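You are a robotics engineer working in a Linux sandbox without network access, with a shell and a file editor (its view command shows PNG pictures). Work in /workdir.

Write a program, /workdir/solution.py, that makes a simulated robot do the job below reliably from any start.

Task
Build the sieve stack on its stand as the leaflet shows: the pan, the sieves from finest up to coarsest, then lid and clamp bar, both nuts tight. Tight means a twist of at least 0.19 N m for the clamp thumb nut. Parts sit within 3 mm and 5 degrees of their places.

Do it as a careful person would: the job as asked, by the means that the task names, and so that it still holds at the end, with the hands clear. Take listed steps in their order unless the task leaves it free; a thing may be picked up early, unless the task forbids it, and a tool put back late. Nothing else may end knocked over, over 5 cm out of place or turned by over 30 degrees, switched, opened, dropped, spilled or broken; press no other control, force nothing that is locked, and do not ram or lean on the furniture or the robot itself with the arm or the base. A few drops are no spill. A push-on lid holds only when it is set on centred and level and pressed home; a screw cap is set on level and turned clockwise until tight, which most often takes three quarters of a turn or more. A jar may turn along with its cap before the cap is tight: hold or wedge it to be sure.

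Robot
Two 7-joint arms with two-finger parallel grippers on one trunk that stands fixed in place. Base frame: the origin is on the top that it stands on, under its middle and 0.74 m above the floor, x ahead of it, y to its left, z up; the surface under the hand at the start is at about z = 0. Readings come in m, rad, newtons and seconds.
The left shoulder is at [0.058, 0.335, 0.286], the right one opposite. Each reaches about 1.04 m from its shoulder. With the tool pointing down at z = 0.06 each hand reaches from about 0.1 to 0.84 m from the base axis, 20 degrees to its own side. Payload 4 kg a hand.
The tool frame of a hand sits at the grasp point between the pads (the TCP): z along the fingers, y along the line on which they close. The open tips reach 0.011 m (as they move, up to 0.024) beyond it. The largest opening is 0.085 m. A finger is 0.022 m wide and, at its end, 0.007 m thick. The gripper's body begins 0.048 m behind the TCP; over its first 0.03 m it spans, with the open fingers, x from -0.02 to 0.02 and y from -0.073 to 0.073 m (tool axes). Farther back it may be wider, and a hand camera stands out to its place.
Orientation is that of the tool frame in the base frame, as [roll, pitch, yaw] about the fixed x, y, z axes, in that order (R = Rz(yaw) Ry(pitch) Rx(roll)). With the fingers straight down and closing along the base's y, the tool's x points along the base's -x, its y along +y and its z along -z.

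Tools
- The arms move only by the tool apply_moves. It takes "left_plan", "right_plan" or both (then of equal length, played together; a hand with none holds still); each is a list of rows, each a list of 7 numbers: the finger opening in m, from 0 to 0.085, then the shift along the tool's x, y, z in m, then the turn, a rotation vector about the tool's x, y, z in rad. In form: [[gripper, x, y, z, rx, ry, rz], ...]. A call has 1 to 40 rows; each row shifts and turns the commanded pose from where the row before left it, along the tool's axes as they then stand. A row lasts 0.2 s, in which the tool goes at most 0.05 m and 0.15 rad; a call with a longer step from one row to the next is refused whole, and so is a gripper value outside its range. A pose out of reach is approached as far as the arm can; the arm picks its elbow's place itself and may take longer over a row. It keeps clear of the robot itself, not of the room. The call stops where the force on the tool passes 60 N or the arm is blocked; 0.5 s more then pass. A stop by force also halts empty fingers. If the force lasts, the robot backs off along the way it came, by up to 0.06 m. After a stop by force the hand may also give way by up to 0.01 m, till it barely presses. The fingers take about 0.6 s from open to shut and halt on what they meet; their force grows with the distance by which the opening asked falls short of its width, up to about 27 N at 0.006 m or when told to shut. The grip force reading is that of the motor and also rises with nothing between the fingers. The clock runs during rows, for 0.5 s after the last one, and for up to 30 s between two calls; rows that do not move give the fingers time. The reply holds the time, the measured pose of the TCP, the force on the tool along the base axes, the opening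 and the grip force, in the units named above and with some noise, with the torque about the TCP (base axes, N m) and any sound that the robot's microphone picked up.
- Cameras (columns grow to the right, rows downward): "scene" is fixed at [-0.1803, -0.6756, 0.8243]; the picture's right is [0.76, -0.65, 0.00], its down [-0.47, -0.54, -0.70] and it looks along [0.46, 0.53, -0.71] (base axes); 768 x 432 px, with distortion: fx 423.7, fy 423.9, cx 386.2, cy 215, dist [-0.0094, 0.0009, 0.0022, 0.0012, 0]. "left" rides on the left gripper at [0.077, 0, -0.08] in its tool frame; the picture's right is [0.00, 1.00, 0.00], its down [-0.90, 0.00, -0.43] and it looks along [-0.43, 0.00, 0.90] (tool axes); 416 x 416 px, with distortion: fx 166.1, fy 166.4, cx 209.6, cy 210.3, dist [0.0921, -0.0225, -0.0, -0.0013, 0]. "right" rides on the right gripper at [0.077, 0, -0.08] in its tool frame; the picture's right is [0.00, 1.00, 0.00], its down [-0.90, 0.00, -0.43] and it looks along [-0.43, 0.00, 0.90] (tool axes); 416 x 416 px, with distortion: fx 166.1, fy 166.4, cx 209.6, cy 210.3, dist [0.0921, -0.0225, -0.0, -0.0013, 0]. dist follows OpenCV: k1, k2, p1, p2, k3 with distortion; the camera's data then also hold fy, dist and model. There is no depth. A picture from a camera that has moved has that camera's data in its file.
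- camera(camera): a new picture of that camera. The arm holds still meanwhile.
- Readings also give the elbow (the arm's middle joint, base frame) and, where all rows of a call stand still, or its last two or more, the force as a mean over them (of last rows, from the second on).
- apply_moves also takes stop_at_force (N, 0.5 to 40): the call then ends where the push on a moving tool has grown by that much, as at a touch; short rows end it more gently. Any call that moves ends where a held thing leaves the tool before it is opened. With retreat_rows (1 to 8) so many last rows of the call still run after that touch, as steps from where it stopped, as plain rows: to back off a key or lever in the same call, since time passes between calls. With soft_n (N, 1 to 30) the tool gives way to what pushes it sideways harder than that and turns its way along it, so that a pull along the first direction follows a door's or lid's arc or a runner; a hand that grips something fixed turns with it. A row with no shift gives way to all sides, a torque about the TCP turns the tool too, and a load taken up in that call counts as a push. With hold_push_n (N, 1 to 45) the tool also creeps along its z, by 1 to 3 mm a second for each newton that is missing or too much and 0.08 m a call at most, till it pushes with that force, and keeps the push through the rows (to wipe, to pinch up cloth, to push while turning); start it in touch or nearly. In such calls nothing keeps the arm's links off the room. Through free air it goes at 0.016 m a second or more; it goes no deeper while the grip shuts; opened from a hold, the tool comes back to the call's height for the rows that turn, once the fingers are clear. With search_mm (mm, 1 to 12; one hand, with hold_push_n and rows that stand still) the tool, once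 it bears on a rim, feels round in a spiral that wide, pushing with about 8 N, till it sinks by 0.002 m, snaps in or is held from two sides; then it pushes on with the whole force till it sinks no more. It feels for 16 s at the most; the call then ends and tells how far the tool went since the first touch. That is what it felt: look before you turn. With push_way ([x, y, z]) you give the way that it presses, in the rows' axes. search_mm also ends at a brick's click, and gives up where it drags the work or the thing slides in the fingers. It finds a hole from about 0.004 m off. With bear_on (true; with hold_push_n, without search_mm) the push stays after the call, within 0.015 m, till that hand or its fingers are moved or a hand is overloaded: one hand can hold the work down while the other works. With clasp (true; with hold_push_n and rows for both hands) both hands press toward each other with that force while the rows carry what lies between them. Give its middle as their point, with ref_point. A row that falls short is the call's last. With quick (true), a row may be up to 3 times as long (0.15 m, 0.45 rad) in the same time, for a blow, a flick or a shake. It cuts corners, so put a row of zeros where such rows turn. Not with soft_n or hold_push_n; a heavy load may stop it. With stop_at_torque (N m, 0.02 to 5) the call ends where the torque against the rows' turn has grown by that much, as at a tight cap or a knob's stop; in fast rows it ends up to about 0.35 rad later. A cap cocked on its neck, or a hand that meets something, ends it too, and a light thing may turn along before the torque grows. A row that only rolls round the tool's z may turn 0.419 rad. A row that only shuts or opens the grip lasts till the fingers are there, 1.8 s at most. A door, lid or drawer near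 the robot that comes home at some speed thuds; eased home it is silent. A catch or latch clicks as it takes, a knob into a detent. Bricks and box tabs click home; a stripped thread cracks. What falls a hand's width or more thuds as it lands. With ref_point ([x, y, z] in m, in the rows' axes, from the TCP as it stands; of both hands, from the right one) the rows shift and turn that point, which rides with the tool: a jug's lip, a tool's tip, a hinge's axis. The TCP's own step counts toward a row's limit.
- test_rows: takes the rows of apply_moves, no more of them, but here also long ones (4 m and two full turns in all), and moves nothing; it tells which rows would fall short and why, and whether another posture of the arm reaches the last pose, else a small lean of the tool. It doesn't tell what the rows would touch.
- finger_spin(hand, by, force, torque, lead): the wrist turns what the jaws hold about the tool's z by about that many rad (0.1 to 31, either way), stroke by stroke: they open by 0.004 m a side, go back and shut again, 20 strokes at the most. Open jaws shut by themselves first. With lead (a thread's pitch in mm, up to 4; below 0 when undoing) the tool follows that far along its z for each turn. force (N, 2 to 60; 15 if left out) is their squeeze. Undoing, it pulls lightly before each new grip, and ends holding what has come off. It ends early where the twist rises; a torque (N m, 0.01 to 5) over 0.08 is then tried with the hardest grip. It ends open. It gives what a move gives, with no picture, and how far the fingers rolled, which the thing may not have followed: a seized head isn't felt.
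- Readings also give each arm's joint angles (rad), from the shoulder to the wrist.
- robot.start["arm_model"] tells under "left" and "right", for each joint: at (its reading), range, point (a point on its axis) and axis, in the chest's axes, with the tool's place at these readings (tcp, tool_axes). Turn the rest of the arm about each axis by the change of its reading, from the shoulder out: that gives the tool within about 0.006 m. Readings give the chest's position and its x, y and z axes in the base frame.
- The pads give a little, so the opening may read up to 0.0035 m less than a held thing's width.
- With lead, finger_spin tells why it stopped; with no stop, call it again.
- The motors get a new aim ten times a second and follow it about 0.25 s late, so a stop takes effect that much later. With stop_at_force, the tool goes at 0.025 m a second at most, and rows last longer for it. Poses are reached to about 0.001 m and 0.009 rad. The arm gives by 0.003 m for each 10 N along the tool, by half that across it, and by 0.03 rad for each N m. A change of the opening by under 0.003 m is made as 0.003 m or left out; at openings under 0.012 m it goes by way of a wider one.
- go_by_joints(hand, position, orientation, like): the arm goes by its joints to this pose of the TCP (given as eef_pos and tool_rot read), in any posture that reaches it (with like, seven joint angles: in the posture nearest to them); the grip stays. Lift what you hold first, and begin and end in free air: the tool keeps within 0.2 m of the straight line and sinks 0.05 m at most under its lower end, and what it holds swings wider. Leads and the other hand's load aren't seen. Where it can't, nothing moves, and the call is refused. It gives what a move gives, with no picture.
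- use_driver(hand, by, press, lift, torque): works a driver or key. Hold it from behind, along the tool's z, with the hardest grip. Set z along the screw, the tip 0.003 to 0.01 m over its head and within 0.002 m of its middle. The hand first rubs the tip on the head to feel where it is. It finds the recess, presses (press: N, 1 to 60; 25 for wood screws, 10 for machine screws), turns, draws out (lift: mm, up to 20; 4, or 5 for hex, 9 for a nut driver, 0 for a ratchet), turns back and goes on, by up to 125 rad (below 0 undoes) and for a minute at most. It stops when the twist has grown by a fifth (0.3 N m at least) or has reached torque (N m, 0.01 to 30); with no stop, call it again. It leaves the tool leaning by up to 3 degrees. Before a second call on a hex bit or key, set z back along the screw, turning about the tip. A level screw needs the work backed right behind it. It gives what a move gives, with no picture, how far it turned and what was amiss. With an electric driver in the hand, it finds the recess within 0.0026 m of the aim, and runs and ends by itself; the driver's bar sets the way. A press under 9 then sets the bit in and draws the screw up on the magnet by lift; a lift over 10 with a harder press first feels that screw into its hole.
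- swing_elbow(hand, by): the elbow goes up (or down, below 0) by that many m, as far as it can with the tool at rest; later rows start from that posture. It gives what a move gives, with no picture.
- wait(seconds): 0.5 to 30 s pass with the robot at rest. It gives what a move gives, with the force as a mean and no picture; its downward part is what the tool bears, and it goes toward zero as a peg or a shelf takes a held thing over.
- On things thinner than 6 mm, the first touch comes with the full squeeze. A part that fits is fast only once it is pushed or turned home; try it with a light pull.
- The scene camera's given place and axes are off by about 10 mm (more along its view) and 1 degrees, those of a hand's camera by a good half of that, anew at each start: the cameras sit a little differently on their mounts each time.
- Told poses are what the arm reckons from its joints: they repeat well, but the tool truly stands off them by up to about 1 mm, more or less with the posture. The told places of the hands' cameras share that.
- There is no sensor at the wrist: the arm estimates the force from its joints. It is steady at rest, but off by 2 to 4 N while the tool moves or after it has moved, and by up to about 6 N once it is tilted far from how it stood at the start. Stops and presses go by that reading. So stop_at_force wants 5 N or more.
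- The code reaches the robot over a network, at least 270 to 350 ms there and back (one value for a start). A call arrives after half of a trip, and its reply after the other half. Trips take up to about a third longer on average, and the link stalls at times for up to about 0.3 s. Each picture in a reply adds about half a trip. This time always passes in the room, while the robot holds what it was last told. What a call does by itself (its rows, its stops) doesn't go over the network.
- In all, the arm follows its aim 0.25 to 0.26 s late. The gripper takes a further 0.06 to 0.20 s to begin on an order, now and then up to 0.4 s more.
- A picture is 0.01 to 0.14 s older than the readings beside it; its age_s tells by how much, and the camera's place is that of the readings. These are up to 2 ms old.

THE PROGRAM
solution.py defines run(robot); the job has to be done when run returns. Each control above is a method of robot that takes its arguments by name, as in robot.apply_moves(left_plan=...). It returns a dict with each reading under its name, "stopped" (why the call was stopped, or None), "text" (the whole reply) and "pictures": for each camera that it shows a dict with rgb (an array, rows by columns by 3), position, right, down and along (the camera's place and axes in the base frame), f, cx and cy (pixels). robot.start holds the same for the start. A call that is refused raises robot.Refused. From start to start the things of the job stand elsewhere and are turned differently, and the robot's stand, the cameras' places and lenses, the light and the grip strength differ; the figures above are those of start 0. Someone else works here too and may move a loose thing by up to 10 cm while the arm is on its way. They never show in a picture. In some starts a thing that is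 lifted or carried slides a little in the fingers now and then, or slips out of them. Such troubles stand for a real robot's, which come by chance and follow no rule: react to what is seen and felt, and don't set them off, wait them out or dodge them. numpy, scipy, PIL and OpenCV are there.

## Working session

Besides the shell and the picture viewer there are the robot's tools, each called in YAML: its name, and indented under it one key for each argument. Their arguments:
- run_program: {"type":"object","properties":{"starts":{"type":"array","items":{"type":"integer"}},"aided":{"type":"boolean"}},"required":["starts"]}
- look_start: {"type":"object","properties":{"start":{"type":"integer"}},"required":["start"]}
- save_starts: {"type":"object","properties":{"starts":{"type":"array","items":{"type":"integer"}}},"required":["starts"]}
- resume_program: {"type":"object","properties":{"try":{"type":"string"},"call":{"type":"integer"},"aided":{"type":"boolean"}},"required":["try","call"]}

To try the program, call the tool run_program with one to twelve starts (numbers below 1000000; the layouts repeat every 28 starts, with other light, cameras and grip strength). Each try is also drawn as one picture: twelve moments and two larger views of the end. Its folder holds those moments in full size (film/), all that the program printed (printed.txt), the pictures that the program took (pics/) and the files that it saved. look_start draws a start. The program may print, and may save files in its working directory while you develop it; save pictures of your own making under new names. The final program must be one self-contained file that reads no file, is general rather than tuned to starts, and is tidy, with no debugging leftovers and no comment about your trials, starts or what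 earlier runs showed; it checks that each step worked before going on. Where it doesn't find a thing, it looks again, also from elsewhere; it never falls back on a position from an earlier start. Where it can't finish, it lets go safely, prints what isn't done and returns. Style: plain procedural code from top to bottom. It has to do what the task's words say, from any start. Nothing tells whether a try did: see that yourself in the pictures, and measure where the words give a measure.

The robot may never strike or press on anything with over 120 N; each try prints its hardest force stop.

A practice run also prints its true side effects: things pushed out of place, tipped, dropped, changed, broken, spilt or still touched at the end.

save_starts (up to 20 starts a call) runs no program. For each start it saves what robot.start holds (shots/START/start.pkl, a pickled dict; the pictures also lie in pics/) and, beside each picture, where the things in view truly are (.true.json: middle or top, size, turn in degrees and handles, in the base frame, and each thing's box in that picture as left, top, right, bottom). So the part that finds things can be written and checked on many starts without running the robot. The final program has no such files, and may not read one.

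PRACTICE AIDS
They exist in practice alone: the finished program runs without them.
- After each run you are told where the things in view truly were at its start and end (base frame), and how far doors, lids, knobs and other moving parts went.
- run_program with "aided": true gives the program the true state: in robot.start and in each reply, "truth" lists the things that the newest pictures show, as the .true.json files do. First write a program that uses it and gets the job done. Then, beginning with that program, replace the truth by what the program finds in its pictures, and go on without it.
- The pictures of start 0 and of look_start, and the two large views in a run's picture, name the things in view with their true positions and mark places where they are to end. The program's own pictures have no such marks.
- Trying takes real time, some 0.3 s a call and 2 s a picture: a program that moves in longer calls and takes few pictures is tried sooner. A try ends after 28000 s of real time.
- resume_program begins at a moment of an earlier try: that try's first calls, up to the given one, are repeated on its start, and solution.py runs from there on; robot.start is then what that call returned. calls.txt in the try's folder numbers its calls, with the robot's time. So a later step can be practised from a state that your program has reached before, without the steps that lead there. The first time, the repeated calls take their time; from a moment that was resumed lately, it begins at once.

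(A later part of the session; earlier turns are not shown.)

```bash
cd /workdir && cat dev/p1_model.py
```

```text
"""Builds the sieve stack on its stand: pan, sieves from fine to coarse, lid, clamp bar and both nuts."""
import cv2
import numpy as np
from scipy.ndimage import distance_transform_edt, gaussian_filter1d, map_coordinates
from scipy.optimize import least_squares, linear_sum_assignment
from scipy.sparse.csgraph import dijkstra
from scipy.spatial.transform import Rotation

# ------------------------------------------------------------------ the parts (m)

SIEVES = ["purple", "yellow", "blue", "orange", "black", "green", "white", "red"]  # leaflet: finest first
RINGS = ["pan"] + SIEVES
NUTS = ["first nut", "second nut"]
ORDER = RINGS + ["lid", "bar"] + NUTS

RING_OUT, RING_IN, RING_TOP, RING_STEP = 0.053, 0.050, 0.027, 0.020
PLATE_TOP, SEAT_TOP, SEAT_OUT, SEAT_IN = 0.014, 0.018, 0.058, 0.051
ROD_SPAN, ROD_TOP = 0.088, 0.234
LID_TOP, BAR_TOP, NUT_TOP, NUT_OUT = 0.010, 0.012, 0.016, 0.013
TALL = 0.27  # height assumed for whatever else stands on the table

# Outline of each kind as a prism: half length, half width, corner radius, height.
OUTLINE = {"ring": (0, 0, RING_OUT, RING_TOP), "lid": (0, 0, RING_OUT, 0.032), "nut": (0, 0, NUT_OUT, NUT_TOP),
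           "bar": (0.104, 0.018, 0, BAR_TOP), "stand": (0.105, 0.07, 0, SEAT_TOP)}

# ------------------------------------------------------------------ the robot (m, rad)

HANDS = ("left", "right")
SHOULDER = {"left": np.array([0.06, 0.33, 0.2858]), "right": np.array([0.06, -0.33, 0.2858])}
SIGNS = {"left": np.array([-1, 1, 1, 1, 1, 1, 1.0]), "right": np.array([1, 1, -1, 1, -1, 1, -1.0])}
UPPER_ARM, FOREARM, WRIST_TO_TCP = 0.4208, 0.3143, 0.3095
JOINT_LOW = np.array([-2.85, -2.05, -2.8, 0.3, -2.8, -1.95, -2.65])  # ranges, less a reserve
JOINT_HIGH = np.array([2.85, 2.05, 2.8, 2.47, 2.8, 1.97, 2.65])
JOINT_COST = np.array([1, 1, 0.6, 0.8, 0.5, 0.6, 0.25])
PARKED = np.array([0, -0.12, 0, 0.95, 0, 1.45, 0])
FINGER_TIP = 0.024
UP = np.array([0, 0, 1.0])

# Spheres (x, y, z, radius) that cover the hand in its tool frame, and the trunk in the base frame.
PALM = np.array([[0, 0, -0.075, 0.03], [0, 0, -0.105, 0.04], [0, 0, -0.14, 0.04], [0, 0, -0.175, 0.045],
                 [0, 0, -0.215, 0.048], [0, 0, -0.26, 0.052], [-0.036, 0, -0.10, 0.025], [0.055, 0, -0.10, 0.02],
                 [0.082, 0, -0.097, 0.025], [0.052, 0.028, -0.152, 0.022], [0.052, -0.028, -0.152, 0.022]])
MAST = np.array([[-0.16 * t, 0, 0.1 + 0.62 * t, 0.028] for t in np.linspace(0, 1, 22)]
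                + [[-0.16, 0, 0.77, 0.04], [-0.12, 0, 0.84, 0.09]])
# Prisms: x, y, yaw, half length, half width, corner radius, bottom, top.
TRUNK = [[-0.016, 0, 0, 0.096, 0.033, 0, 0.07, 0.112], [0, 0, 0, 0, 0, 0.046, 0, 0.08]]

# ------------------------------------------------------------------ the map of the table

CELL = 0.0025
GRID = np.stack(np.meshgrid(np.arange(-0.5, 1.3, CELL), np.arange(-1.0, 1.0, CELL)), -1).astype(np.float32)

state = {}   # the robot, its last readings, the camera corrections and the map
things = {}  # name -> kind, pos (middle of the underside), yaw
rng = np.random.default_rng(1)


# ------------------------------------------------------------------ kinematics

def turn(axis, angle):
    """Rotation matrices about one coordinate axis."""
    i, j = (axis + 1) % 3, (axis + 2) % 3
    rot = np.zeros(np.shape(angle) + (3, 3))
    rot[..., axis, axis] = 1
    rot[..., i, i] = rot[..., j, j] = np.cos(angle)
    rot[..., j, i] = np.sin(angle)
    rot[..., i, j] = -np.sin(angle)
    return rot


def wrap(angle, period=2 * np.pi):
    return (angle + period / 2) % period - period / 2


def norm(vectors):
    return np.sqrt(np.einsum("...i,...i", vectors, vectors))


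def yaw_of(axes):
    return np.arctan2(axes[1, 0], axes[0, 0])


def pointing_down(yaw, lean=0.0):
    """Tool axes with the camera's side toward yaw, leaning about the closing line."""
    return turn(2, yaw) @ turn(0, np.pi) @ turn(1, lean)


def forward(hand, joints):
    """Elbow, wrist, TCP and tool axes for joint angles."""
    q = np.moveaxis(joints * SIGNS[hand], -1, 0)
    rot = turn(2, q[0]) @ turn(1, q[1])
    elbow = SHOULDER[hand] + UPPER_ARM * rot[..., 2]
    rot = rot @ turn(2, q[2]) @ turn(1, q[3])
    wrist = elbow + FOREARM * rot[..., 2]
    rot = rot @ turn(2, q[4]) @ turn(1, q[5]) @ turn(2, q[6] + np.pi)
    return elbow, wrist, wrist + WRIST_TO_TCP * rot[..., 2], rot


def inverse(hand, pos, rot, swivel):
    """Joint angles for tool poses, the elbow swung from upright by swivel; NaN where out of reach."""
    reach = pos - WRIST_TO_TCP * rot[..., 2] - SHOULDER[hand]
    length = norm(reach)[..., None]
    way = reach / length
    above = UP - way[..., 2:] * way
    above /= norm(above)[..., None]
    along = np.minimum((length ** 2 + UPPER_ARM ** 2 - FOREARM ** 2) / (2 * length), UPPER_ARM)
    swivel = np.asarray(swivel)[..., None]
    elbow = along * way + np.sqrt(UPPER_ARM ** 2 - along ** 2) * (np.cos(swivel) * above
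                                                                 + np.sin(swivel) * np.cross(above, way))
    ahead = np.where(np.einsum("...i,...i", elbow[..., :2], way[..., :2]) < 0, -1, 1)
    q1 = np.arctan2(ahead * elbow[..., 1], ahead * elbow[..., 0])
    q2 = ahead * np.arccos(elbow[..., 2] / UPPER_ARM)
    frame = turn(2, q1) @ turn(1, q2)
    fore = np.einsum("...ji,...j->...i", frame, reach - elbow)
    q3 = np.arctan2(fore[..., 1], fore[..., 0])
    q4 = np.arccos(np.clip((length[..., 0] ** 2 - UPPER_ARM ** 2 - FOREARM ** 2) / (2 * UPPER_ARM * FOREARM), -1, 1))
    rest = np.swapaxes(frame @ turn(2, q3) @ turn(1, q4), -1, -2) @ rot
    q5, q6 = np.arctan2(rest[..., 1, 2], rest[..., 0, 2]), np.arccos(np.clip(rest[..., 2, 2], -1, 1))
    joints = np.stack([q1, q2, q3, q4, q5, q6, np.arctan2(-rest[..., 2, 1], rest[..., 2, 0])], -1) * SIGNS[hand]
    joints[((joints < JOINT_LOW) | (joints > JOINT_HIGH)).any(-1)] = np.nan
    return joints


def reading(hand, name):
    return np.array(state["reading"][f"{hand}_{name}"], float)


def tool_pose(hand):
    return reading(hand, "eef_pos"), Rotation.from_euler("xyz", reading(hand, "tool_rot")).as_matrix()


def posture(hand):
    """The arm's joint angles, trimmed so that the simple arm model gives the measured tool pose."""
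    joints = reading(hand, "joint angles")
    pos, rot = tool_pose(hand)
    for _ in range(3):
        _, _, trial_pos, trial_rot = forward(hand, joints + np.vstack([np.zeros(7), 1e-4 * np.eye(7)]))
        miss = np.hstack([trial_pos - pos, 0.3 * Rotation.from_matrix(trial_rot @ rot.T).as_rotvec()])
        joints = joints - np.linalg.lstsq((miss[1:] - miss[0]).T / 1e-4, miss[0], rcond=0.02)[0]
    return joints


# ------------------------------------------------------------------ free space

def hand_spheres(opening):
    """Spheres over the hand in its tool frame, the two fingertips first."""
    half = opening / 2
    finger = np.array([[0, half + 0.004, FINGER_TIP - 0.011, 0.011], [0, half + 0.008, -0.008, 0.014],
                       [0, 0.7 * half + 0.022, -0.026, 0.018], [0, 0.25 * half + 0.044, -0.05, 0.021],
                       [0, 0.048, -0.076, 0.024]])
    return np.vstack([np.stack([finger, finger * [1, -1, 1, 1]], 1).reshape(-1, 4), PALM])


def load_spheres(kind, offset, axes):
    """Spheres over a held part that lies at offset and axes in the tool frame."""
    if kind == "bar":
        local, radius = np.linspace([-0.09, 0, 0.006], [0.09, 0, 0.006], 9), 0.021
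    elif kind == "nut":
        local, radius = np.array([[0, 0, 0.008]]), 0.014
    else:
        local, radius = turn(2, np.arange(12) * np.pi / 6) @ [0.04, 0, 0.0135], 0.017
    return np.c_[offset + local @ axes.T, np.full(len(local), radius)]


def arm_spheres(hand, joints, in_tool):
    """Centres and radii of spheres over the arm, followed by those given in the tool frame."""
    elbow, wrist, pos, rot = (part[..., None, :] for part in forward(hand, joints))
    links = [SHOULDER[hand] + (elbow - SHOULDER[hand]) * np.linspace(0.25, 1, 7)[:, None],
             elbow + (wrist - elbow) * np.linspace(1 / 6, 1, 6)[:, None],
             pos + np.swapaxes(rot[..., 0, :] @ in_tool[:, :3].T, -1, -2)]
    return np.concatenate(links, -2), np.r_[np.full(13, 0.058), in_tool[:, 3]]


def rod_places():
    stand = things["stand"]
    return [stand["pos"] + turn(2, stand["yaw"]) @ [side * ROD_SPAN, 0, 0] for side in (1, -1)]


def prisms(leave_out=()):
    rows = [[*thing["pos"][:2], thing["yaw"], *OUTLINE[thing["kind"]][:3], 0,
             thing["pos"][2] + OUTLINE[thing["kind"]][3]] for name, thing in things.items() if name not in leave_out]
    if "stand" in things and "rods" not in leave_out:
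        rows += [[*rod[:2], 0, 0, 0, 0.005, 0, ROD_TOP] for rod in rod_places()]
    return np.array(rows + TRUNK + [[*SHOULDER[hand][:2], 0, 0, 0, 0.062, 0, 0.35] for hand in HANDS])


def prism_distance(points, rows):
    """Distance from each point to each prism."""
    x, y, yaw, half_x, half_y, radius, bottom, top = rows.T
    dx, dy, z = points[..., :1] - x, points[..., 1:2] - y, points[..., 2:]
    level = np.hypot(np.maximum(abs(dx * np.cos(yaw) + dy * np.sin(yaw)) - half_x, 0),
                     np.maximum(abs(dy * np.cos(yaw) - dx * np.sin(yaw)) - half_y, 0)) - radius
    height = np.maximum(z - top, bottom - z)
    return np.hypot(np.maximum(level, 0), np.maximum(height, 0)) + np.minimum(np.maximum(level, height), 0)


def map_value(layer, points):
    cells = np.clip(np.rint((points[..., :2] - GRID[0, 0]) / CELL).astype(int), 0, np.array(GRID.shape[1::-1]) - 1)
    return layer[cells[..., 1], cells[..., 0]]


def clearance(hand, joints, in_tool, leave_out=(), low=False):
    """Least gap between the arm and anything else, per posture. With low, the fingertips may be at the table."""
    gaps = np.full(len(joints), -1.0)
    valid = ~np.isnan(joints).any(1)
    centres, radii = arm_spheres(hand, joints[valid], in_tool)
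    other = HANDS[hand == "left"]
    others, other_radii = arm_spheres(other, reading(other, "joint angles"), hand_spheres(0.085))
    solid = prism_distance(centres, prisms(leave_out))
    solid[:, :4, -2:] = 1
    gap = solid.min(-1)
    balls = np.vstack([MAST, np.c_[others, other_radii + 0.03]])
    squared = norm(centres)[..., None] ** 2 - 2 * centres @ balls[:, :3].T + norm(balls[:, :3]) ** 2
    gap = np.minimum(gap, (np.sqrt(abs(squared)) - balls[:, 3]).min(-1))
    gap[:, 13:] = np.minimum(gap[:, 13:], (norm(centres[:, 13:, None] - centres[:, None, :5]) - 0.058).min(-1))
    above = centres[..., 2] - TALL
    beside = map_value(state["to_tall"], centres)
    gap = np.minimum(gap, np.hypot(np.maximum(beside, 0), np.maximum(above, 0)) + np.minimum(np.maximum(beside, above), 0))
    gap[:, 4:] = np.minimum(gap, map_value(state["to_bounds"], centres))[:, 4:]
    gap = np.minimum(gap, centres[..., 2] + (0.03 if low else 0))
    gaps[valid] = (gap - radii).min(-1)
    return gaps


# ------------------------------------------------------------------ moving

def tool_shape(hand):
    spheres = hand_spheres(max(state["opening"][hand], float(reading(hand, "gripper_width"))))
    held = state["held"]
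    if held and held["hand"] == hand:
        spheres = np.vstack([spheres, load_spheres(held["kind"], held["offset"], held["axes"])])
    return spheres


def random_postures(hand, count, heights, lean):
    bearing, radius = rng.uniform(-2.7, 2.7, count), rng.uniform(0.15, 0.75, count)
    pos = np.c_[SHOULDER[hand][:2] + radius[:, None] * np.c_[np.cos(bearing), np.sin(bearing)],
                rng.uniform(*heights, count)]
    rot = pointing_down(rng.uniform(-np.pi, np.pi, count), rng.uniform(*lean, count))
    joints = inverse(hand, pos, rot, rng.normal(0, 0.15, count))
    return joints[~np.isnan(joints).any(1)]


def find_route(hand, goal, margin=0.015):
    """Postures from the present one to goal, with free straight joint moves between them; None if there are none."""
    shape = tool_shape(hand)
    ends = np.array([posture(hand), goal])
    _, _, pos, rot = forward(hand, ends)
    raised = [inverse(hand, pos + rise * UP, rot, 0.0) for rise in (0.04, 0.08, 0.14, 0.2, 0.26)]
    drawn_in = [ends + share * (np.array([0, -0.15, 0, 1.6, 0, 1.7, 0]) - ends) * [0, 1, 0, 1, 0, 1, 0]
                for share in (0.3, 0.6, 1)]
    for count in (150, 1200):
        extra = random_postures(hand, count, (0.09, 0.55), (0, 0))
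        extra[:, 6] = rng.uniform(ends[:, 6].min() - 0.6, ends[:, 6].max() + 0.6, len(extra)).clip(-2.6, 2.6)
        nodes = np.vstack([ends, *raised, *drawn_in, extra])
        room = clearance(hand, nodes, shape)
        keep = (room > margin) | (np.arange(len(nodes)) < 2)
        nodes, room = nodes[keep][:260], np.minimum(room[keep][:260], margin) - 0.002
        cost = norm((nodes[:, None] - nodes) * JOINT_COST) + 0.1
        if state["held"]:
            height = forward(hand, nodes)[2][:, 2]
            cost *= 1 + 3 * (height[:, None] + height)
        free = set()
        for _ in range(500):
            total, before = dijkstra(cost, indices=0, return_predecessors=True)
            if np.isinf(total[1]):
                break
            route = [1]
            while route[0]:
                route.insert(0, before[route[0]])
            for a, b in zip(route, route[1:]):
                if (a, b) not in free:
                    line = np.linspace(nodes[a], nodes[b], int(norm((nodes[a] - nodes[b]) * JOINT_COST) / 0.03) + 3)
                    if any(clearance(hand, part, shape).min() < min(room[a], room[b]) for part in (line[1::5], line)):
                        cost[a, b] = cost[b, a] = 0
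                        break
                    free.add((a, b))
            else:
                return nodes[route]
    return None


def command(control, **arguments):
    """Calls one of the robot's controls and keeps its readings. Returns why it stopped early, if it did."""
    try:
        state["reading"] = getattr(state["robot"], control)(**arguments)
    except state["robot"].Refused as refusal:
        raise RuntimeError(f"{control} was refused: {refusal}")
    return state["reading"]["stopped"]


def check_hold(hand):
    held = state["held"]
    if held and held["hand"] == hand and reading(hand, "gripper_width") < 0.4 * held["width"]:
        raise RuntimeError(f"the {held['name']} slipped out of the fingers")


def travel(hand, goal):
    """Brings the arm to the goal posture, around everything that is known."""
    route = find_route(hand, goal)
    if route is None:
        raise RuntimeError(f"no free way for the {hand} arm")
    for start, end in zip(route, route[1:]):
        steps = int(np.ceil(abs((end - start) * [1, 1, 1, 1, 1, 1, 0.4]).max() / 0.6))
        for joints in np.linspace(start, end, steps + 1)[1:]:
            _, _, pos, rot = forward(hand, joints)
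            stop = command("go_by_joints", hand=hand, position=pos.tolist(), like=joints.tolist(),
                           orientation=Rotation.from_matrix(rot).as_euler("xyz").tolist())
            check_hold(hand)
            if stop:
                raise RuntimeError(f"the {hand} arm was stopped: {stop}")


def move(hand, pos, rot=None, step=0.03, **options):
    """Moves the tool on a straight line. Returns why it stopped early, if it did."""
    start_pos, axes = tool_pose(hand)
    spin = np.zeros(3) if rot is None else Rotation.from_matrix(axes.T @ rot).as_rotvec()
    count = min(38, int(max(norm(pos - start_pos) / step, norm(spin) / 0.1)) + 1)
    rows = []
    for _ in range(count):
        rows.append([state["opening"][hand], *((pos - start_pos) @ axes / count).tolist(), *(spin / count).tolist()])
        axes = axes @ Rotation.from_rotvec(spin / count).as_matrix()
    stop = command("apply_moves", **{f"{hand}_plan": rows}, **options)
    check_hold(hand)
    return stop


def settle(hand, pos, rot):
    """Brings the tool exactly to a pose close by."""
    for _ in range(3):
        now_pos, now_rot = tool_pose(hand)
        if norm((now_pos - pos) * [1, 1, 0.3]) < 0.0003 and Rotation.from_matrix(now_rot @ rot.T).magnitude() < 0.003:
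            return
        move(hand, pos, rot, step=0.01)


def rise(hand, height):
    move(hand, tool_pose(hand)[0] + height * UP)


def set_fingers(hand, opening):
    state["opening"][hand] = opening
    command("apply_moves", **{f"{hand}_plan": [[opening, 0, 0, 0, 0, 0, 0]]})
    return float(reading(hand, "gripper_width"))


def park(hand):
    if abs(reading(hand, "joint angles") - PARKED).max() > 0.15:
        travel(hand, PARKED)
```

```bash
cd /workdir && cat dev/p2_see.py dev/p3_find.py
```

```text
# ------------------------------------------------------------------ pictures

def camera_pose(view, correction=None):
    """Place of the camera and its axes as rows, with the correction of its mount."""
    correction = state["correction"][view["hand"]] if correction is None else correction
    return view["place"] + correction[:3] @ view["axes"], Rotation.from_rotvec(correction[3:]).as_matrix() @ view["axes"]


def project(view, points, pose=None):
    """Pixels of points. Those behind or far beside the camera come to lie outside the picture."""
    place, axes = camera_pose(view) if pose is None else pose
    local = (points - place.astype(points.dtype)) @ axes.T.astype(points.dtype)
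    depth = np.maximum(local[..., 2], 1e-4)
    x, y = np.clip(local[..., 0] / depth, -9, 9), np.clip(local[..., 1] / depth, -9, 9)
    k1, k2, p1, p2, k3 = view["dist"]
    r2 = np.minimum(x * x + y * y, 3.6)
    gain = 1 + r2 * (k1 + r2 * (k2 + r2 * k3))
    (fx, _, cx), (_, fy, cy), _ = view["lens"].tolist()
    return np.stack([(x * gain + 2 * p1 * x * y + p2 * (r2 + 2 * x * x)) * fx + cx,
                     (y * gain + 2 * p2 * x * y + p1 * (r2 + 2 * y * y)) * fy + cy], -1)


def sample(layer, pixels):
    flat = pixels.reshape(-1, pixels.shape[-2], 2).astype(np.float32)
    return cv2.remap(layer, flat, None, cv2.INTER_LINEAR).reshape(pixels.shape[:-1] + layer.shape[2:])


def unhidden(view):
    """1 for the pixels that the robot itself doesn't cover."""
    hand, size = view["hand"], view["rgb"].shape[0]
    place, axes = camera_pose(view)
    pixels = np.stack(np.meshgrid(*[np.arange(2.0, size, 4)] * 2), -1).reshape(-1, 1, 2)
    rays = np.c_[cv2.undistortPoints(pixels, view["lens"], np.array(view["dist"]))[:, 0], np.ones(len(pixels))] @ axes
    rays /= norm(rays)[:, None]
    balls = [MAST, [[x, 0, 0.09, 0.042] for x in np.linspace(-0.09, 0.055, 5)] + [[0, 0, 0.03, 0.048]]]
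    for arm in HANDS:
        spheres = np.c_[arm_spheres(arm, reading(arm, "joint angles"), hand_spheres(0.085))]
        balls += [spheres[:11] if arm == hand else spheres, [[*SHOULDER[arm][:2], z, 0.055] for z in np.arange(1, 8) * 0.04]]
    balls = np.vstack(balls)
    ahead = rays @ (balls[:, :3] - place).T
    covered = ((ahead > 0) & (norm(balls[:, :3] - place) ** 2 - ahead ** 2 < balls[:, 3] ** 2)).any(1)
    mask = cv2.resize((~covered).astype(np.uint8).reshape(size // 4, -1), (size, size), interpolation=cv2.INTER_NEAREST)
    half = float(reading(hand, "gripper_width")) / 2
    tip = FINGER_TIP - 0.013 * (half / 0.0425) ** 3
    finger = np.array([[0.012, 0, -0.044], [0.012, 0.6 * half, -0.044], [-0.011, half, tip], [0.012, half, tip],
                       [0.012, half + 0.009, tip], [0.012, half + 0.01, tip - 0.036], [0.012, half + 0.022, tip - 0.036],
                       [0.012, 0.055 + 0.55 * half, -0.06 + 0.3 * half], [0.012, 0.06, -0.075], [0.012, 0, -0.075]])
    pos, rot = view["tool"]
    for side in (1, -1):
        outline = np.rint(project(view, pos + finger * [1, side, 1] @ rot.T)).astype(np.int32)
        cv2.fillPoly(mask, [outline], 0)
        cv2.polylines(mask, [outline], True, 0, 5 if state["correction"][hand].any() else 25)
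    mask[:2] = mask[-2:] = mask[:, :2] = mask[:, -2:] = 0
    return mask.astype(np.float32)


def make_view(hand, picture):
    axes = Rotation.from_matrix([picture["right"], picture["down"], picture["along"]]).as_matrix()
    place = np.array(picture["position"], float)
    if hand not in state["mount"]:
        pos, rot = tool_pose(hand)
        state["mount"][hand] = axes @ (pos - place), axes @ rot
    to_tool, tool_axes = state["mount"][hand]
    view = dict(hand=hand, rgb=picture["rgb"].astype(np.float32), place=place, axes=axes,
                tool=(place + to_tool @ axes, axes.T @ tool_axes), dist=[float(k) for k in picture["dist"]],
                lens=np.array([[picture["f"], 0, picture["cx"]], [0, picture["fy"], picture["cy"]], [0, 0, 1.0]]))
    view["open"] = unhidden(view)
    return view


def take_picture(hand):
    return make_view(hand, state["robot"].camera(camera=hand)["pictures"][hand])


def tones(rgb):
    """Two colour ratios and the brightness, all as logarithms."""
    red, green, blue = np.moveaxis(np.log(rgb + 6), -1, 0)
    return np.stack([green - red, blue - green, green], -1)


def table_pixels(view):
    """1 where the picture shows bare table. Its tone is the commonest one that is clearly not grey."""
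    tone = tones(cv2.GaussianBlur(view["rgb"], (0, 0), 0.8))
    usual = state["table_tone"].get(view["hand"])
    if usual is None:
        alike = (view["open"] > 0) & (tone[..., 0] > 0.08) & (abs(tone[..., 1]) < 0.2) & (tone[..., 2] > 4)
    else:
        alike = (view["open"] > 0) & (abs(tone - usual) < [0.1, 0.05, 0.8]).all(-1)
    view["table_tone"] = np.median(tone[alike], 0) if usual is None or alike.sum() > 5000 else usual
    state["table_tone"].setdefault(view["hand"], view["table_tone"])
    off = tone - view["table_tone"]
    return ((abs(off[..., 0] - 0.06) < 0.17) & (abs(off[..., 1]) < 0.08) & (off[..., 2] > -1.2)) * view["open"]


def level_points(places, height):
    return np.concatenate([places, np.full_like(places[..., :1], height)], -1)


def add_to_map(view):
    pixels = project(view, level_points(GRID, 0))
    bare = cv2.morphologyEx((sample(table_pixels(view), pixels) > 0.7).astype(np.uint8), cv2.MORPH_OPEN, np.ones((5, 5))) > 0
    distance = norm(level_points(GRID, 0) - view["place"].astype(np.float32))
    state["bare"] |= bare & (distance < 0.9)
    near = (sample(view["open"], pixels) > 0.5) & (distance < 0.66)
    state["looks"] += near * np.where(bare, 9, 1)


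def signed_distance(inside):
    """Distance to a region of the map, negative within it."""
    inside = inside.astype(np.uint8)
    return (cv2.distanceTransform(1 - inside, cv2.DIST_L2, 5) - cv2.distanceTransform(inside, cv2.DIST_L2, 5)) * CELL


def update_map():
    """Works out where the arms may go: over the table, and low only where no tall thing may stand."""
    _, labels, stats, _ = cv2.connectedComponentsWithStats(state["bare"].astype(np.uint8))
    bare = (stats[labels, cv2.CC_STAT_AREA] * CELL ** 2 > 0.02) & (labels > 0)
    table = np.zeros(bare.shape, np.uint8)
    cv2.fillConvexPoly(table, cv2.convexHull(cv2.findNonZero((bare | state["footprint"]).astype(np.uint8))), 1)
    state["to_table"] = signed_distance(table)
    state["to_bounds"] = -state["to_table"]
    rows = prisms()
    for row in rows:
        bare |= prism_distance(level_points(GRID, row[6]), row[None])[..., 0] < 0.015
    disc = cv2.getStructuringElement(cv2.MORPH_ELLIPSE, (29, 29))
    state["to_tall"] = signed_distance(cv2.morphologyEx((~bare & (table > 0)).astype(np.uint8), cv2.MORPH_OPEN, disc))


def best_outlook(wanted):
    """The hand and posture from which most of the wanted places on the table can be seen."""
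    best = []
    for hand in HANDS:
        joints = random_postures(hand, 700, (0.33, 0.48), (-0.1, 0.6))
        joints = joints[clearance(hand, joints, tool_shape(hand)) > 0.03]
        _, _, pos, rot = forward(hand, joints)
        to_tool, tool_axes = state["mount"][hand]
        local = (wanted - pos[:, None]) @ rot @ tool_axes.T + to_tool
        across, down = local[..., 0] / abs(local[..., 2]), local[..., 1] / abs(local[..., 2])
        count = ((local[..., 2] > 0) & (abs(across) < 1.05) & (abs(down + 0.5) < 0.58) & (norm(local) < 0.62)).sum(1)
        effort = norm((joints - reading(hand, "joint angles")) * JOINT_COST)
        best += [(count[i] / (3 + effort[i]), count[i], hand, joints[i]) for i in range(len(joints))]
    return max(best, key=lambda option: option[0])[1:]


# ------------------------------------------------------------------ fitting outlines to a picture

def circle(radius, height, count=48, at=0.0, faces=0):
    """Edge points as rows: place, direction, and the way that they must face the camera to be seen (or zeros)."""
    out = turn(2, np.arange(count) * 2 * np.pi / count)[..., 0]
    return np.hstack([radius * out + [at, 0, height], np.cross(UP, out), faces * out])


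def rectangle(half_x, half_y, height):
    corners = np.array([[1, 1, 1], [-1, 1, 1], [-1, -1, 1], [1, -1, 1]]) * [half_x, half_y, height]
    sides = [np.linspace(a, b, int(norm(b - a) / 0.006) + 2)[1:-1] for a, b in zip(corners, np.roll(corners, 1, 0))]
    return np.vstack([np.hstack([side, np.tile((side[1] - side[0]) / 0.006, (len(side), 1)), 0 * side]) for side in sides])


def at_both_rods(radius, height, count):
    return np.vstack([circle(radius, height, count, at) for at in (ROD_SPAN, -ROD_SPAN)])


# Per kind: the edges that place it exactly, and further ones that only help to tell it from a near miss.
EDGES = {
    "ring": (np.vstack([circle(RING_OUT, RING_TOP, 72), circle(RING_IN, RING_TOP, 72)]),
             np.vstack([circle(RING_IN, 0.007, 72, faces=-1), circle(RING_OUT, 0.006, 72, faces=1)])),
    "lid": (circle(RING_OUT, LID_TOP, 96), circle(0.011, 0.032, 24)),
    "nut": (np.vstack([circle(NUT_OUT, NUT_TOP, 36), circle(0.0045, NUT_TOP, 24)]), circle(NUT_OUT, 0, 24, faces=1)),
    "bar": (np.vstack([rectangle(0.104, 0.018, BAR_TOP), at_both_rods(0.0046, BAR_TOP, 16), circle(0.012, BAR_TOP, 20)]),
            np.zeros((0, 9))),
    "stand": (np.vstack([circle(SEAT_OUT, SEAT_TOP, 60), circle(SEAT_IN, SEAT_TOP, 60), rectangle(0.105, 0.07, PLATE_TOP)]),
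              at_both_rods(0.008, 0.02, 12)),
    "rod": (circle(0.0037, ROD_TOP, 32), np.zeros((0, 9)))}


def edge_field(rgb, blur=0.6):
    """The colour gradient as a vector at twice its angle, and its square."""
    smooth = cv2.GaussianBlur(rgb, (0, 0), blur)
    dx, dy = (cv2.Scharr(smooth, cv2.CV_32F, *order) / 32 for order in ((1, 0), (0, 1)))
    xx, xy, yy = (np.einsum("ijk,ijk->ij", a, b) for a, b in ((dx, dx), (dx, dy), (dy, dy)))
    return np.stack([xx - yy, 2 * xy], -1), (xx + yy)[..., None]


def edge_layer(view, blur):
    """Edges at double size to score a fit on: widened and alike in weight with a blur, sharp without."""
    if "edges" not in view:
        field, square = edge_field(cv2.resize(view["rgb"], None, fx=2, fy=2, interpolation=cv2.INTER_CUBIC), 1.0)
        field *= cv2.resize(view["open"], None, fx=2, fy=2)[..., None]
        view["edges"] = {0: 0.2 * field / (square + 4) ** 0.7, 1: field / (square + 12)}
    if blur not in view["edges"]:
        view["edges"][blur] = cv2.GaussianBlur(view["edges"][1], (0, 0), blur)
    return view["edges"][blur]


def fit(view, kind, pos, axes, play):
    """Shifts and turns a kind's edges onto the picture's. Each row of play is a likely shift and turn (base axes).

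    Returns the place, the axes, how well the edges match (up to 1) and the share of them that is in view."""
    camera, play = camera_pose(view), np.array(play, float)
    total = np.zeros(len(play))
    for scale, blur in ((16, 5), (8, 2.5), (4, 1.5), (2, 1), (1, 0), (0.5, 0), (0.25, 0), (0.1, 0)):
        edges = np.vstack(EDGES[kind]) if blur else EDGES[kind][0]
        arms, along, faces = (edges[:, k:k + 3] @ axes.T for k in (0, 3, 6))
        keep = np.einsum("ij,ij->i", faces, camera[0] - pos - arms) >= 0
        arms, along = arms[keep], along[keep]
        pixels = project(view, pos + arms, camera)
        seen = sample(view["open"], pixels) > 0.5
        if seen.mean() < 0.15:
            return pos, axes, 0.0, seen.mean()
        tangent = project(view, pos + arms + 1e-4 * along, camera) - pixels
        angle = np.arctan2(tangent[:, 0], -tangent[:, 1])
        shifts = (project(view, pos + arms + 0.01 * (play[:, None, :3] + np.cross(play[:, None, 3:], arms)), camera) - pixels) * 100
        across = (shifts[..., 0] * np.cos(angle) + shifts[..., 1] * np.sin(angle))[:, seen]
        spread = np.linalg.cholesky(np.linalg.inv(across @ across.T / seen.sum() / (0.6 * scale) ** 2 + np.eye(len(play))))
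        trials = rng.normal(size=((400 if blur else 80) * len(play), len(play))) @ spread.T
        trials[0] = 0
        moved = 2 * (pixels + (trials @ shifts.reshape(len(play), -1)).reshape(len(trials), -1, 2)) + 0.5
        wanted = np.c_[np.cos(2 * angle), np.sin(2 * angle)].astype(np.float32).ravel() / seen.sum()
        score = sample(edge_layer(view, blur), moved).reshape(len(trials), -1) @ wanted
        step = trials[np.argmax(score - 0.003 * norm(total + trials) ** 2)]
        total += step
        pos, axes = pos + step @ play[:, :3], Rotation.from_rotvec(step @ play[:, 3:]).as_matrix() @ axes
    return pos, axes, float(sample(edge_layer(view, 1), moved[:1]).ravel() @ wanted), seen.mean()


def level_play(shift, yaw=0.0, height=0.0):
    rows = np.diag([shift, shift, height, 0, 0, yaw])
    return rows[rows.any(1)]


# ------------------------------------------------------------------ finding the parts

ROUND = RINGS + ["lid", "stand"]
# The colour ratios of each sieve's wall, from grey.
WALL_TONE = {"purple": (-0.19, 0.3), "yellow": (-0.09, -0.48), "blue": (0.24, 0.31), "orange": (-0.36, -0.35),
             "green": (0.37, -0.27), "red": (-0.55, -0.03)}
KERNEL_X, KERNEL_Y = np.meshgrid(*[np.arange(-48, 49) * CELL] * 2)


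def kind_of(name):
    return "ring" if name in RINGS else "nut" if name in NUTS else name


def peaks(score, least, spacing):
    found = np.argwhere((score >= cv2.dilate(score, np.ones((spacing, spacing)))) & (score > least))
    return [tuple(cell) for i, cell in enumerate(found) if not (norm(found[:i] - cell) < spacing / 2).any()]


def mean_under(layer, shape, factor=1):
    return cv2.filter2D(layer, -1, (factor * shape / shape.sum()).astype(np.float32), borderType=cv2.BORDER_CONSTANT)


def guesses(view, table):
    """Kind, rough place and yaw of whatever looks like a part in the picture."""
    near = abs(GRID - view["place"][:2]) < 0.6
    places = GRID[near[:, 0, 1]][:, near[0, :, 0]]
    pixels = project(view, level_points(places, 0.016))
    rgb, clear, bare = sample(view["rgb"], pixels), sample(view["open"], pixels), sample(table, pixels)
    radius, twice = np.hypot(KERNEL_X, KERNEL_Y), 2 * np.arctan2(KERNEL_Y, KERNEL_X)

    field, square = edge_field(np.log(rgb + 30))
    field *= cv2.erode(clear, np.ones((3, 3)))[..., None] / (square + 0.0006)
    band = np.exp(-0.5 * ((radius - RING_OUT) / 0.0022) ** 2)
    score = mean_under(field[..., 0], band, np.cos(twice)) + mean_under(field[..., 1], band, np.sin(twice))
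    found = [("ring", places[cell], 0.0) for cell in peaks(score, 0.42, 48)]

    score = mean_under(clear - bare, radius < 0.012) + mean_under(bare, abs(radius - 0.027) < 0.004)
    found += [("nut", places[cell], 0.0) for cell in peaks(score, 1.5, 16)]

    light = ((clear - bare) * (tones(rgb)[..., 2] > view["table_tone"][2] - 0.2))[::2, ::2]
    yaws, scores = np.arange(24) * np.pi / 24, []
    for yaw in yaws:
        along, across = (abs(KERNEL_X * np.cos(a) + KERNEL_Y * np.sin(a))[::2, ::2] for a in (yaw, yaw + np.pi / 2))
        outside = np.maximum(along - 0.104, across - 0.018)
        scores.append(mean_under(light, outside < -0.003) - mean_under(light, abs(outside - 0.011) < 0.005))
    best = np.argmax(scores, 0)
    return found + [("bar", places[::2, ::2][cell], yaws[best[cell]]) for cell in peaks(np.max(scores, 0), 0.62, 40)]


def share(view, layer, points):
    """Mean of a layer over those of the points that are in view."""
    pixels = project(view, points)
    clear = sample(view["open"], pixels)
    return float((sample(layer, pixels) * clear).sum() / max(clear.sum(), 1))


def round_misfits(view, table, pos):
    """How little the circle of a ring at pos looks like each of the round parts."""
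    tone = tones(view["rgb"]) - view["table_tone"] + [0.17, 0, 0]
    wall = np.vstack([circle(0.0515, RING_TOP), circle(RING_IN, 0.021, faces=-1), circle(RING_OUT, 0.021, faces=1)])
    way = view["place"] - pos - wall[:, :3]
    pixels = project(view, pos + wall[np.einsum("ij,ij->i", wall[:, 6:], way) >= 0.15 * norm(way) * norm(wall[:, 6:]), :3])
    wall = sample(tone, pixels)[sample(view["open"], pixels) > 0.5]
    colour = np.median(wall[:, :2], 0)
    inside = np.stack(np.meshgrid(*[np.arange(-0.03, 0.0301, 0.0015)] * 2), -1)
    light = sample(tone, project(view, pos + level_points(inside, 0.012)))[..., 2]
    dark = np.clip((min(np.median(light), 0) - np.percentile(wall[:, 2], 25) - 0.2) / 0.25, 0, 1)
    knob = np.clip((np.median(light) - np.percentile(light[norm(inside) < 0.016], 15) - 0.2) / 0.5, 0, 1)
    mesh = np.clip(np.log(np.median(abs(light - cv2.GaussianBlur(light, (0, 0), 2))) / 0.004 + 1e-6) / 1.3, 0, 1)
    plate = np.clip((0.6 - share(view, table, pos + circle(0.068, 0.012)[:, :3])) / 0.25, 0, 1)
    grey = norm(colour) / 0.2
    misfits = {"black": grey + 1 - dark + knob, "pan": grey + dark + knob + mesh, "white": grey + dark + knob + 1 - mesh,
               "lid": grey + 1 - knob, "stand": grey + knob + 2 - 3 * plate}
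    for name, usual in WALL_TONE.items():
        usual = np.array(usual)
        misfits[name] = norm(colour - usual * np.clip(colour @ usual / (usual @ usual), 0.6, 2)) / 0.2
    return np.minimum([misfits[name] + plate for name in ROUND], 2)


def sightings(view):
    """The parts that a picture shows on the table."""
    table, found = table_pixels(view), []
    for kind, place, yaw in guesses(view, table):
        pos, axes, match, seen = fit(view, kind, np.r_[place, 0.0], turn(2, yaw), level_play(0.012, 0.1 * (kind == "bar")))
        distance = norm(pos - view["place"])
        if match < 0.55 or seen < 0.6 or distance > 0.75:
            continue
        if kind == "nut" and np.diff([share(view, table, pos + circle(r, NUT_TOP)[:, :3]) for r in (0.009, 0.02)]) < 0.5:
            continue
        misfits = np.zeros(1)
        if kind == "ring":
            misfits = round_misfits(view, table, pos)
            best = ROUND[np.argmin(misfits)]
            if best in ("lid", "stand"):
                height = LID_TOP if best == "lid" else SEAT_TOP
                pos = pos + (pos - view["place"]) * [1, 1, 0] * (RING_TOP - height) / (view["place"][2] - RING_TOP)
                yaws = np.arange(12) * np.pi / 12 if best == "stand" else [0]
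                pos, axes, match, _ = max((fit(view, best, pos, turn(2, yaw), level_play(0.004, 0.1 * (best == "stand")))
                                           for yaw in yaws), key=lambda result: result[2])
        found.append(dict(kind=kind, pos=pos, yaw=yaw_of(axes), misfits=misfits,
                          weight=(match * seen * view["place"][2] / distance) ** 2 / distance ** 2))
    return found


def identify(found):
    """Gives the parts that still lie about their places from sightings. Returns the names that were seen."""
    groups = []
    for sighting in sorted(found, key=lambda one: -one["weight"]):
        if state["placed"] and norm((sighting["pos"] - things["stand"]["pos"])[:2]) < 0.07:
            continue
        same = [group for group in groups if group[0]["kind"] == sighting["kind"]
                and norm(group[0]["pos"] - sighting["pos"]) < (0.025 if sighting["kind"] == "nut" else 0.06)]
        (same[0] if same else groups).append(sighting if same else [sighting])
    names = ORDER[len(state["placed"]):] + ["stand"] * (not state["placed"])
    cost = np.full((len(names), len(groups) + len(names)), 1.5)
    for i, name in enumerate(names):
        for j, group in enumerate(groups):
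            weights = np.array([one["weight"] for one in group])
            if group[0]["kind"] != ("ring" if name in ROUND else kind_of(name)):
                cost[i, j] = 9
                continue
            misfits = [one["misfits"][ROUND.index(name)] if name in ROUND else 0.5 for one in group]
            away = norm(things[name]["pos"] - group[0]["pos"]) if name in things else 0.05
            cost[i, j] = np.average(misfits, weights=weights ** 2) + 0.5 / (weights.sum() + 0.3) + 2 * min(away, 0.1)
            if name in NUTS and name in things and away > 0.03:
                cost[i, j] = 9
    seen = []
    for i, j in zip(*linear_sum_assignment(cost)):
        if j < len(groups):
            best = groups[j][0]
            close = [one for one in groups[j] if norm(one["pos"] - best["pos"]) < 0.012]
            pos = np.average([one["pos"] for one in close], 0, [one["weight"] ** 2 for one in close])
            things[names[i]] = dict(kind=kind_of(names[i]), pos=pos, yaw=best["yaw"])
            seen.append(names[i])
    return seen


def look_out(wanted, least=1):
    """Takes a picture from where most of the wanted places show; None if that is fewer than least."""
    count, hand, joints = best_outlook(level_points(GRID[::12, ::12][wanted[::12, ::12]], 0))
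    if count < least:
        return None
    travel(hand, joints)
    view = take_picture(hand)
    add_to_map(view)
    return view


def survey():
    """Looks over the whole table until it is mapped and every part is found. Returns the pictures."""
    views = [make_view(hand, state["robot"].start["pictures"][hand]) for hand in HANDS]
    for view in views:
        add_to_map(view)
    found = sightings(views[0]) + sightings(views[1])
    for hand in HANDS:
        rise(hand, max(0.01, 0.34 - tool_pose(hand)[0][2]))
    for count in range(30):
        things.clear()
        complete = len(identify(found)) == len(ORDER) + 1
        update_map()
        if complete and count > 11:
            break
        view = look_out((state["looks"] < 2 + count // 8) & (state["to_table"] < 0.08), 50 if complete else 1)
        if view:
            views.append(view)
            found += sightings(view)
        elif complete:
            break
    else:
        raise RuntimeError("couldn't find: " + ", ".join(name for name in ORDER + ["stand"] if name not in things))
    return views


def postures_over(hand, point, height, yaws, lean=0.0, sight=(0.03, 0)):
    """Free postures with the TCP at height, in which the camera sees point in the direction sight (tool x, y)."""
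    yaw, swivel = (choice.ravel() for choice in np.meshgrid(yaws, [0, 0.3, -0.3]))
    rot = pointing_down(yaw, lean)
    to_tool, tool_axes = state["mount"][hand]
    camera, way = rot @ (-to_tool @ tool_axes), rot @ [*sight, 1]
    pos = point - camera - way * (point[2] - height - camera[:, 2:]) / way[:, 2:]
    joints = inverse(hand, pos, rot, swivel)
    return joints[clearance(hand, joints, tool_shape(hand)) > 0.017]


def nearest(options, joints, weights=JOINT_COST):
    return options[np.argmin(norm((options - joints) * weights))]


def mount_from(views, middle):
    """The correction of a camera's mount that makes its pictures of one ring agree, and what is left over (px)."""
    hand = views[0]["hand"]
    for shift, height in ((0.012, 0.008), (0.003, 0.002)):
        marks = []
        for view in views:
            pos, _, match, _ = fit(view, "ring", middle, np.eye(3), level_play(shift, height=height))
            if match < 0.5:
                return np.inf
            top = pos[None] + RING_TOP * UP
            marks.append(np.r_[project(view, top)[0], 50 * np.log(norm(top[0] - camera_pose(view)[0]))])

        def misses(unknown):
            top, rows = np.r_[unknown[6:], RING_TOP][None], []
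            for view, mark in zip(views, marks):
                pose = camera_pose(view, unknown[:6])
                rows.append(np.r_[project(view, top, pose)[0], 50 * np.log(norm(top[0] - pose[0]))] - mark)
            return np.r_[np.ravel(rows * np.array([1, 1, 0.3])), 30 * unknown[:3], 12 * unknown[3:6]]

        result = least_squares(misses, np.r_[state["correction"][hand], middle[:2]], x_scale=0.01)
        state["correction"][hand], middle = result.x[:6], np.r_[result.x[6:], 0]
    return abs(result.fun[:-6]).max()


def calibrate(hand):
    """Measures how the hand's camera truly sits, from pictures of one ring with the wrist turned all round."""
    stations = [(0.3, (0, 0.6), -2.2), (0.1, (0, 0), -2.2), (0.1, (-0.35, 0.5), -1.1), (0.1, (0, 0), 0),
                (0.1, (-0.35, -0.5), 1.1), (0.1, (0, 0), 2.2), (0.3, (0, -0.6), 2.2)]
    park(HANDS[hand == "left"])
    set_fingers(hand, GRIP["ring"][2])
    if reading(hand, "joint angles")[6] > 0:
        stations.reverse()
    tried = []
    for _ in range(4):
        plans = []
        for name in set(RINGS) - set(tried):
            middle = things[name]["pos"] + RING_TOP * UP
            options = [postures_over(hand, middle, height, ALL_ROUND, 0, sight) for height, sight, _ in stations]
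            if all(len(choice) for choice in options):
                wanted = [[0, 0, 0, 0, 0, 0, wrist] for _, _, wrist in stations]
                route = np.array([nearest(*pair, [0, 0, 1, 0, 1, 0, 1]) for pair in zip(options, wanted)])
                plans.append((abs(route - wanted)[:, [2, 4, 6]].sum() + 3 * (name in ("pan", "green", "black"))
                              + 2 * norm(middle - things["stand"]["pos"]), name, route))
        if not plans:
            break
        _, name, route = min(plans, key=lambda plan: plan[0])
        tried.append(name)
        views = []
        for joints in route:
            travel(hand, joints)
            views.append(take_picture(hand))
        if mount_from(views, things[name]["pos"]) < 0.8:
            return
        state["correction"][hand] = np.zeros(6)
        identify(sightings(views[-1]))
        stations.reverse()
    raise RuntimeError(f"couldn't calibrate the {hand} camera")


def find_again(name, around):
    """Looks for a part that isn't where it was: close by first, then ever farther off."""
    things.pop(name, None)
    for count, reach in enumerate([0.13, 0.2, 0.2, 0.3, 0.3, 0.45, 0.45] + [2] * 12):
        if count in (0, 7):
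            state["looks"][:] = 0
        near = (norm(GRID - around[:2].astype(np.float32)) < reach) & (state["to_table"] < 0)
        view = look_out(near & (state["looks"] < 2)) or look_out(near)
        if view and name in identify(sightings(view)):
            return
    raise RuntimeError(f"couldn't find the {name} again")
```

```bash
cd /workdir && cat dev/p4_grasp.py dev/aid.py
```

```text
# ------------------------------------------------------------------ choosing a grasp

# Per kind: TCP height over the underside, its distance from the middle, opening to come in with, width when held.
GRIP = {"ring": (0.036, 0.0515, 0.024, 0.005), "lid": (0.0365, 0, 0.044, 0.022),
        "bar": (0.025, 0, 0.058, 0.036), "nut": (0.0275, 0, 0.046, 0.026)}
HOVER = 0.07
LEANS = np.array([0, 0.2, -0.2, 0.4, -0.4, 0.6, -0.6, 0.8, -0.8])
ALL_ROUND = np.arange(24) * np.pi / 12


def grip_pose(kind, pos, yaw, side, lean):
    """Tool pose that holds a part at pos. A ring is pinched by its wall and lies to one side of the fingers."""
    height, offset = GRIP[kind][:2]
    rot = pointing_down(yaw, lean)
    height = height + FINGER_TIP * (np.cos(lean) - 1) + 0.011 * abs(np.sin(lean))
    shift = np.multiply.outer(height, UP) - (side * offset * rot[..., 1].T).T - 0.017 * rot[..., 2] * [1, 1, 0]
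    return pos + shift, rot


def approaches(hand, name, pos, yaws, top, leave_out):
    """Ways for one hand to come straight down from a height to the part at pos, the best first."""
    kind = kind_of(name)
    choices = np.meshgrid(yaws, [1, -1] if kind == "ring" else [1], LEANS, [0, 0.3, -0.3, 0.6, -0.6])
    yaw, side, lean, swivel = (choice.ravel() for choice in choices)
    tcp, rot = grip_pose(kind, pos, yaw, side, lean)
    shape = hand_spheres(GRIP[kind][2])
    room = np.full(len(yaw), 0.03)
    for height in np.linspace(0, top, int(top / 0.035) + 1):
        joints = inverse(hand, tcp + height * UP, rot, swivel)
        joints[room < 0.003] = np.nan
        room = np.minimum(room, clearance(hand, joints, shape, leave_out, low=True))
    room[clearance(hand, joints, shape) < 0.017] = -1
    reserve = np.minimum(joints - JOINT_LOW, JOINT_HIGH - joints).min(1).clip(0, 0.35)
    cost = 4 * abs(lean) + 1.5 * abs(swivel) - 60 * room - 2 * reserve + 0.1 * abs(joints[:, 6]) + 0.3 * abs(joints[:, 0])
    return [dict(hand=hand, yaw=yaw[i], side=side[i], lean=lean[i], joints=joints[i], cost=cost[i], top=top)
            for i in np.argsort(cost) if room[i] > 0.003]


def seat_of(name):
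    """Where the middle of a part's underside belongs."""
    lid_top = PLATE_TOP + len(RINGS) * RING_STEP + LID_TOP
    if name in NUTS:
        return rod_places()[NUTS.index(name)] + (lid_top + BAR_TOP) * UP
    return things["stand"]["pos"] + (lid_top if name == "bar" else PLATE_TOP + ORDER.index(name) * RING_STEP) * UP


def placings(hand, name):
    """Ways to bring a part down to its seat."""
    kind, seat = kind_of(name), seat_of(name)
    yaws = things["stand"]["yaw"] + {"ring": np.add.outer([0, np.pi], [0, 0.2, -0.2, 0.4, -0.4]).ravel(),
                                     "bar": np.array([0, np.pi])}.get(kind, ALL_ROUND)
    if kind == "nut":
        seat = seat + (ROD_TOP - seat[2]) * UP
    return approaches(hand, name, seat, yaws, ROD_TOP + 0.03 - seat[2], state["placed"] + ["rods"] * (kind == "nut"))


def pickings(hand, name):
    thing = things[name]
    yaws = thing["yaw"] + np.array([0, np.pi]) if thing["kind"] == "bar" else ALL_ROUND
    return approaches(hand, name, thing["pos"], yaws, HOVER, [name])


def pair_up(picks, puts):
    """Picks and puts that go with the same hold, the best first."""
    best = {}
    for put in reversed(puts):
        best[put["hand"], put["side"], put["lean"]] = put
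    pairs = [(pick, best[hold]) for pick in picks if (hold := (pick["hand"], pick["side"], pick["lean"])) in best]
    return sorted(pairs, key=lambda pair: pair[0]["cost"] + pair[1]["cost"]
                  + 0.5 * norm((pair[0]["joints"] - pair[1]["joints"]) * JOINT_COST))


# ---- development wrapper
import pickle,time,sys,traceback,zlib
np.set_printoptions(precision=4,suppress=True,linewidth=170)
LOGF=open('log.txt','w',buffering=1)
def log(*a):
    __builtins__['print'](f"{state['reading']['t']:7.1f} #{NC[0]}",*a,file=LOGF) if isinstance(__builtins__,dict) else __builtins__.print(f"{state['reading']['t']:7.1f} #{NC[0]}",*a,file=LOGF)
_print=print
def print(*a): log('PRINT',*a);_print(*[str(x)[:150] for x in a])
KNOWN=('hardest press','stops so far','t:','left_','right_','chest','left joints','right joints')
NC=[0];NP=[0];TR=[None]
_command=command
def command(control,**a):
    s=_command(control,**a);r=state['reading'];NC[0]+=1
    tx=[l for l in r['text'].split('\n') if not l.startswith(KNOWN) and l!=s]
    if s and 'as much as was asked' in s and not tx: log('   touch')
    elif s or tx: log('   ',control,'STOP',s,tx)
    return s
VF=open('views.pkl','wb')
def take_picture(hand):
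    r=state['robot'].camera(camera=hand);NC[0]+=1;NP[0]+=1;TR[0]=r.get('truth')
    p=dict(r['pictures'][hand]);p['rgb']=cv2.imencode('.png',p['rgb'])[1]
    pickle.dump((NC[0],hand,{k:v for k,v in state['reading'].items() if k not in('pictures','arm_model','truth','text')},p,r.get('truth'),state['correction'][hand],state['held'],things,state['placed']),VF);VF.flush()
    return make_view(hand,r['pictures'][hand])
def true_near(kind,c):
    key={'ring':('sieve','pan'),'rod':('stand',)}.get(kind,(kind,))
    T=[t for t in TR[0] or [] if t['name'].split()[-1] in key]
    return min(T,key=lambda t:norm(np.array(t['centre'])-c)) if T else None
_fit=fit
def fit(view,kind,pos,axes,play):
    o=_fit(view,kind,pos,axes,play);who=sys._getframe(1).f_code.co_name
    if who not in('sightings','<genexpr>','mount_from'):
        c=o[0]+o[1][:,2]*{'ring':.0135,'lid':.016,'nut':.008,'bar':.006}.get(kind,.117);t=true_near(kind,c);e=''
        if t:
            tc=np.array(t['centre'])
            if kind=='rod':
                u=turn(2,np.radians(t['yaw']))[:,0]*ROD_SPAN;tc=min(tc+u,tc-u,key=lambda p:norm(p-c))
            e=f"err {((c-tc)*1000).round(1)} tilt {t['tilt']}"
        R=view['tool'][1] if who=='check_grip' else np.eye(3)
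        log(f"   fit {who} {kind} d {((o[0]-pos)@R*1000).round(1)} r {(Rotation.from_matrix(o[1]@axes.T).as_rotvec()@R).round(3)} m {o[2]:.2f} seen {o[3]:.2f} {e}")
    return o
def _wrap(name,show):
    f=globals()[name]
    def g(*a,**k):
        t0=time.process_time()
        try: o=f(*a,**k)
        except RuntimeError as e: log(name,'RAISED',e);raise
        log(name,show(o,*a,**k),f"cpu {time.process_time()-t0:.1f}");return o
    globals()[name]=g
def _things(*a):
    T=state['robot'].start.get('truth') or [];TR[0]=T;out=[]
    for n,th in things.items():
        t=true_near(th['kind'],th['pos']);out.append(f"{n} {th['pos'][:2].round(3)}"+(f" e{1000*norm(np.array(t['centre'][:2])-th['pos'][:2]):.0f}" if t else ''))
    return '; '.join(out)
def _map(*a):
    im=np.dstack([state['bare']*120+(state['to_table']<0)*60,np.minimum(state['looks'],3)*60,(state['to_tall']<0)*255]).astype(np.uint8)
    cv2.imwrite('map.png',im[::-1]);pickle.dump(({k:(v.astype(np.float16) if k.startswith('to_') else v) for k,v in state.items() if k not in('robot','reading','looks')},things),open('map.pkl','wb'));return _things()
_wrap('survey',lambda o:f"{len(o)} views");_wrap('get_bearings',_map)
_wrap('mount_from',lambda o,v,m:f"{o:.2f} {state['correction'][v[0]['hand']]}")
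_wrap('pick_up',lambda o,n,w:f"{n} {w['hand']} lean {w['lean']} w {state['held']['width']} off {state['held']['offset']} q {w['joints'].round(2)}")
_wrap('lower',lambda o,w,p,*a,**k:f"{o} at {held_place()} - aim {((held_place()-p)*1000).round(1)} F {reading(w['hand'],'ft_force')}")
_wrap('settle',lambda o,h,p,R:f"{((tool_pose(h)[0]-p)*1000).round(2)} {Rotation.from_matrix(tool_pose(h)[1]@R.T).as_rotvec().round(4)}")
_wrap('install',lambda o,n:f"DONE {n}");_wrap('hand_over',lambda o,n,*a:f"{n} {things[n]['pos']}");_wrap('find_again',lambda o,n,a:f"{n} {things[n]['pos']}")
_wrap('screw_down',lambda o,n,g:f"{n} {o} {things[n]['pos']}")
_run=run
def run(robot):
    pickle.dump({k:v for k,v in robot.start.items()},open('start.pkl','wb'))
    try: _run(robot)
    except Exception: log(traceback.format_exc());raise
```

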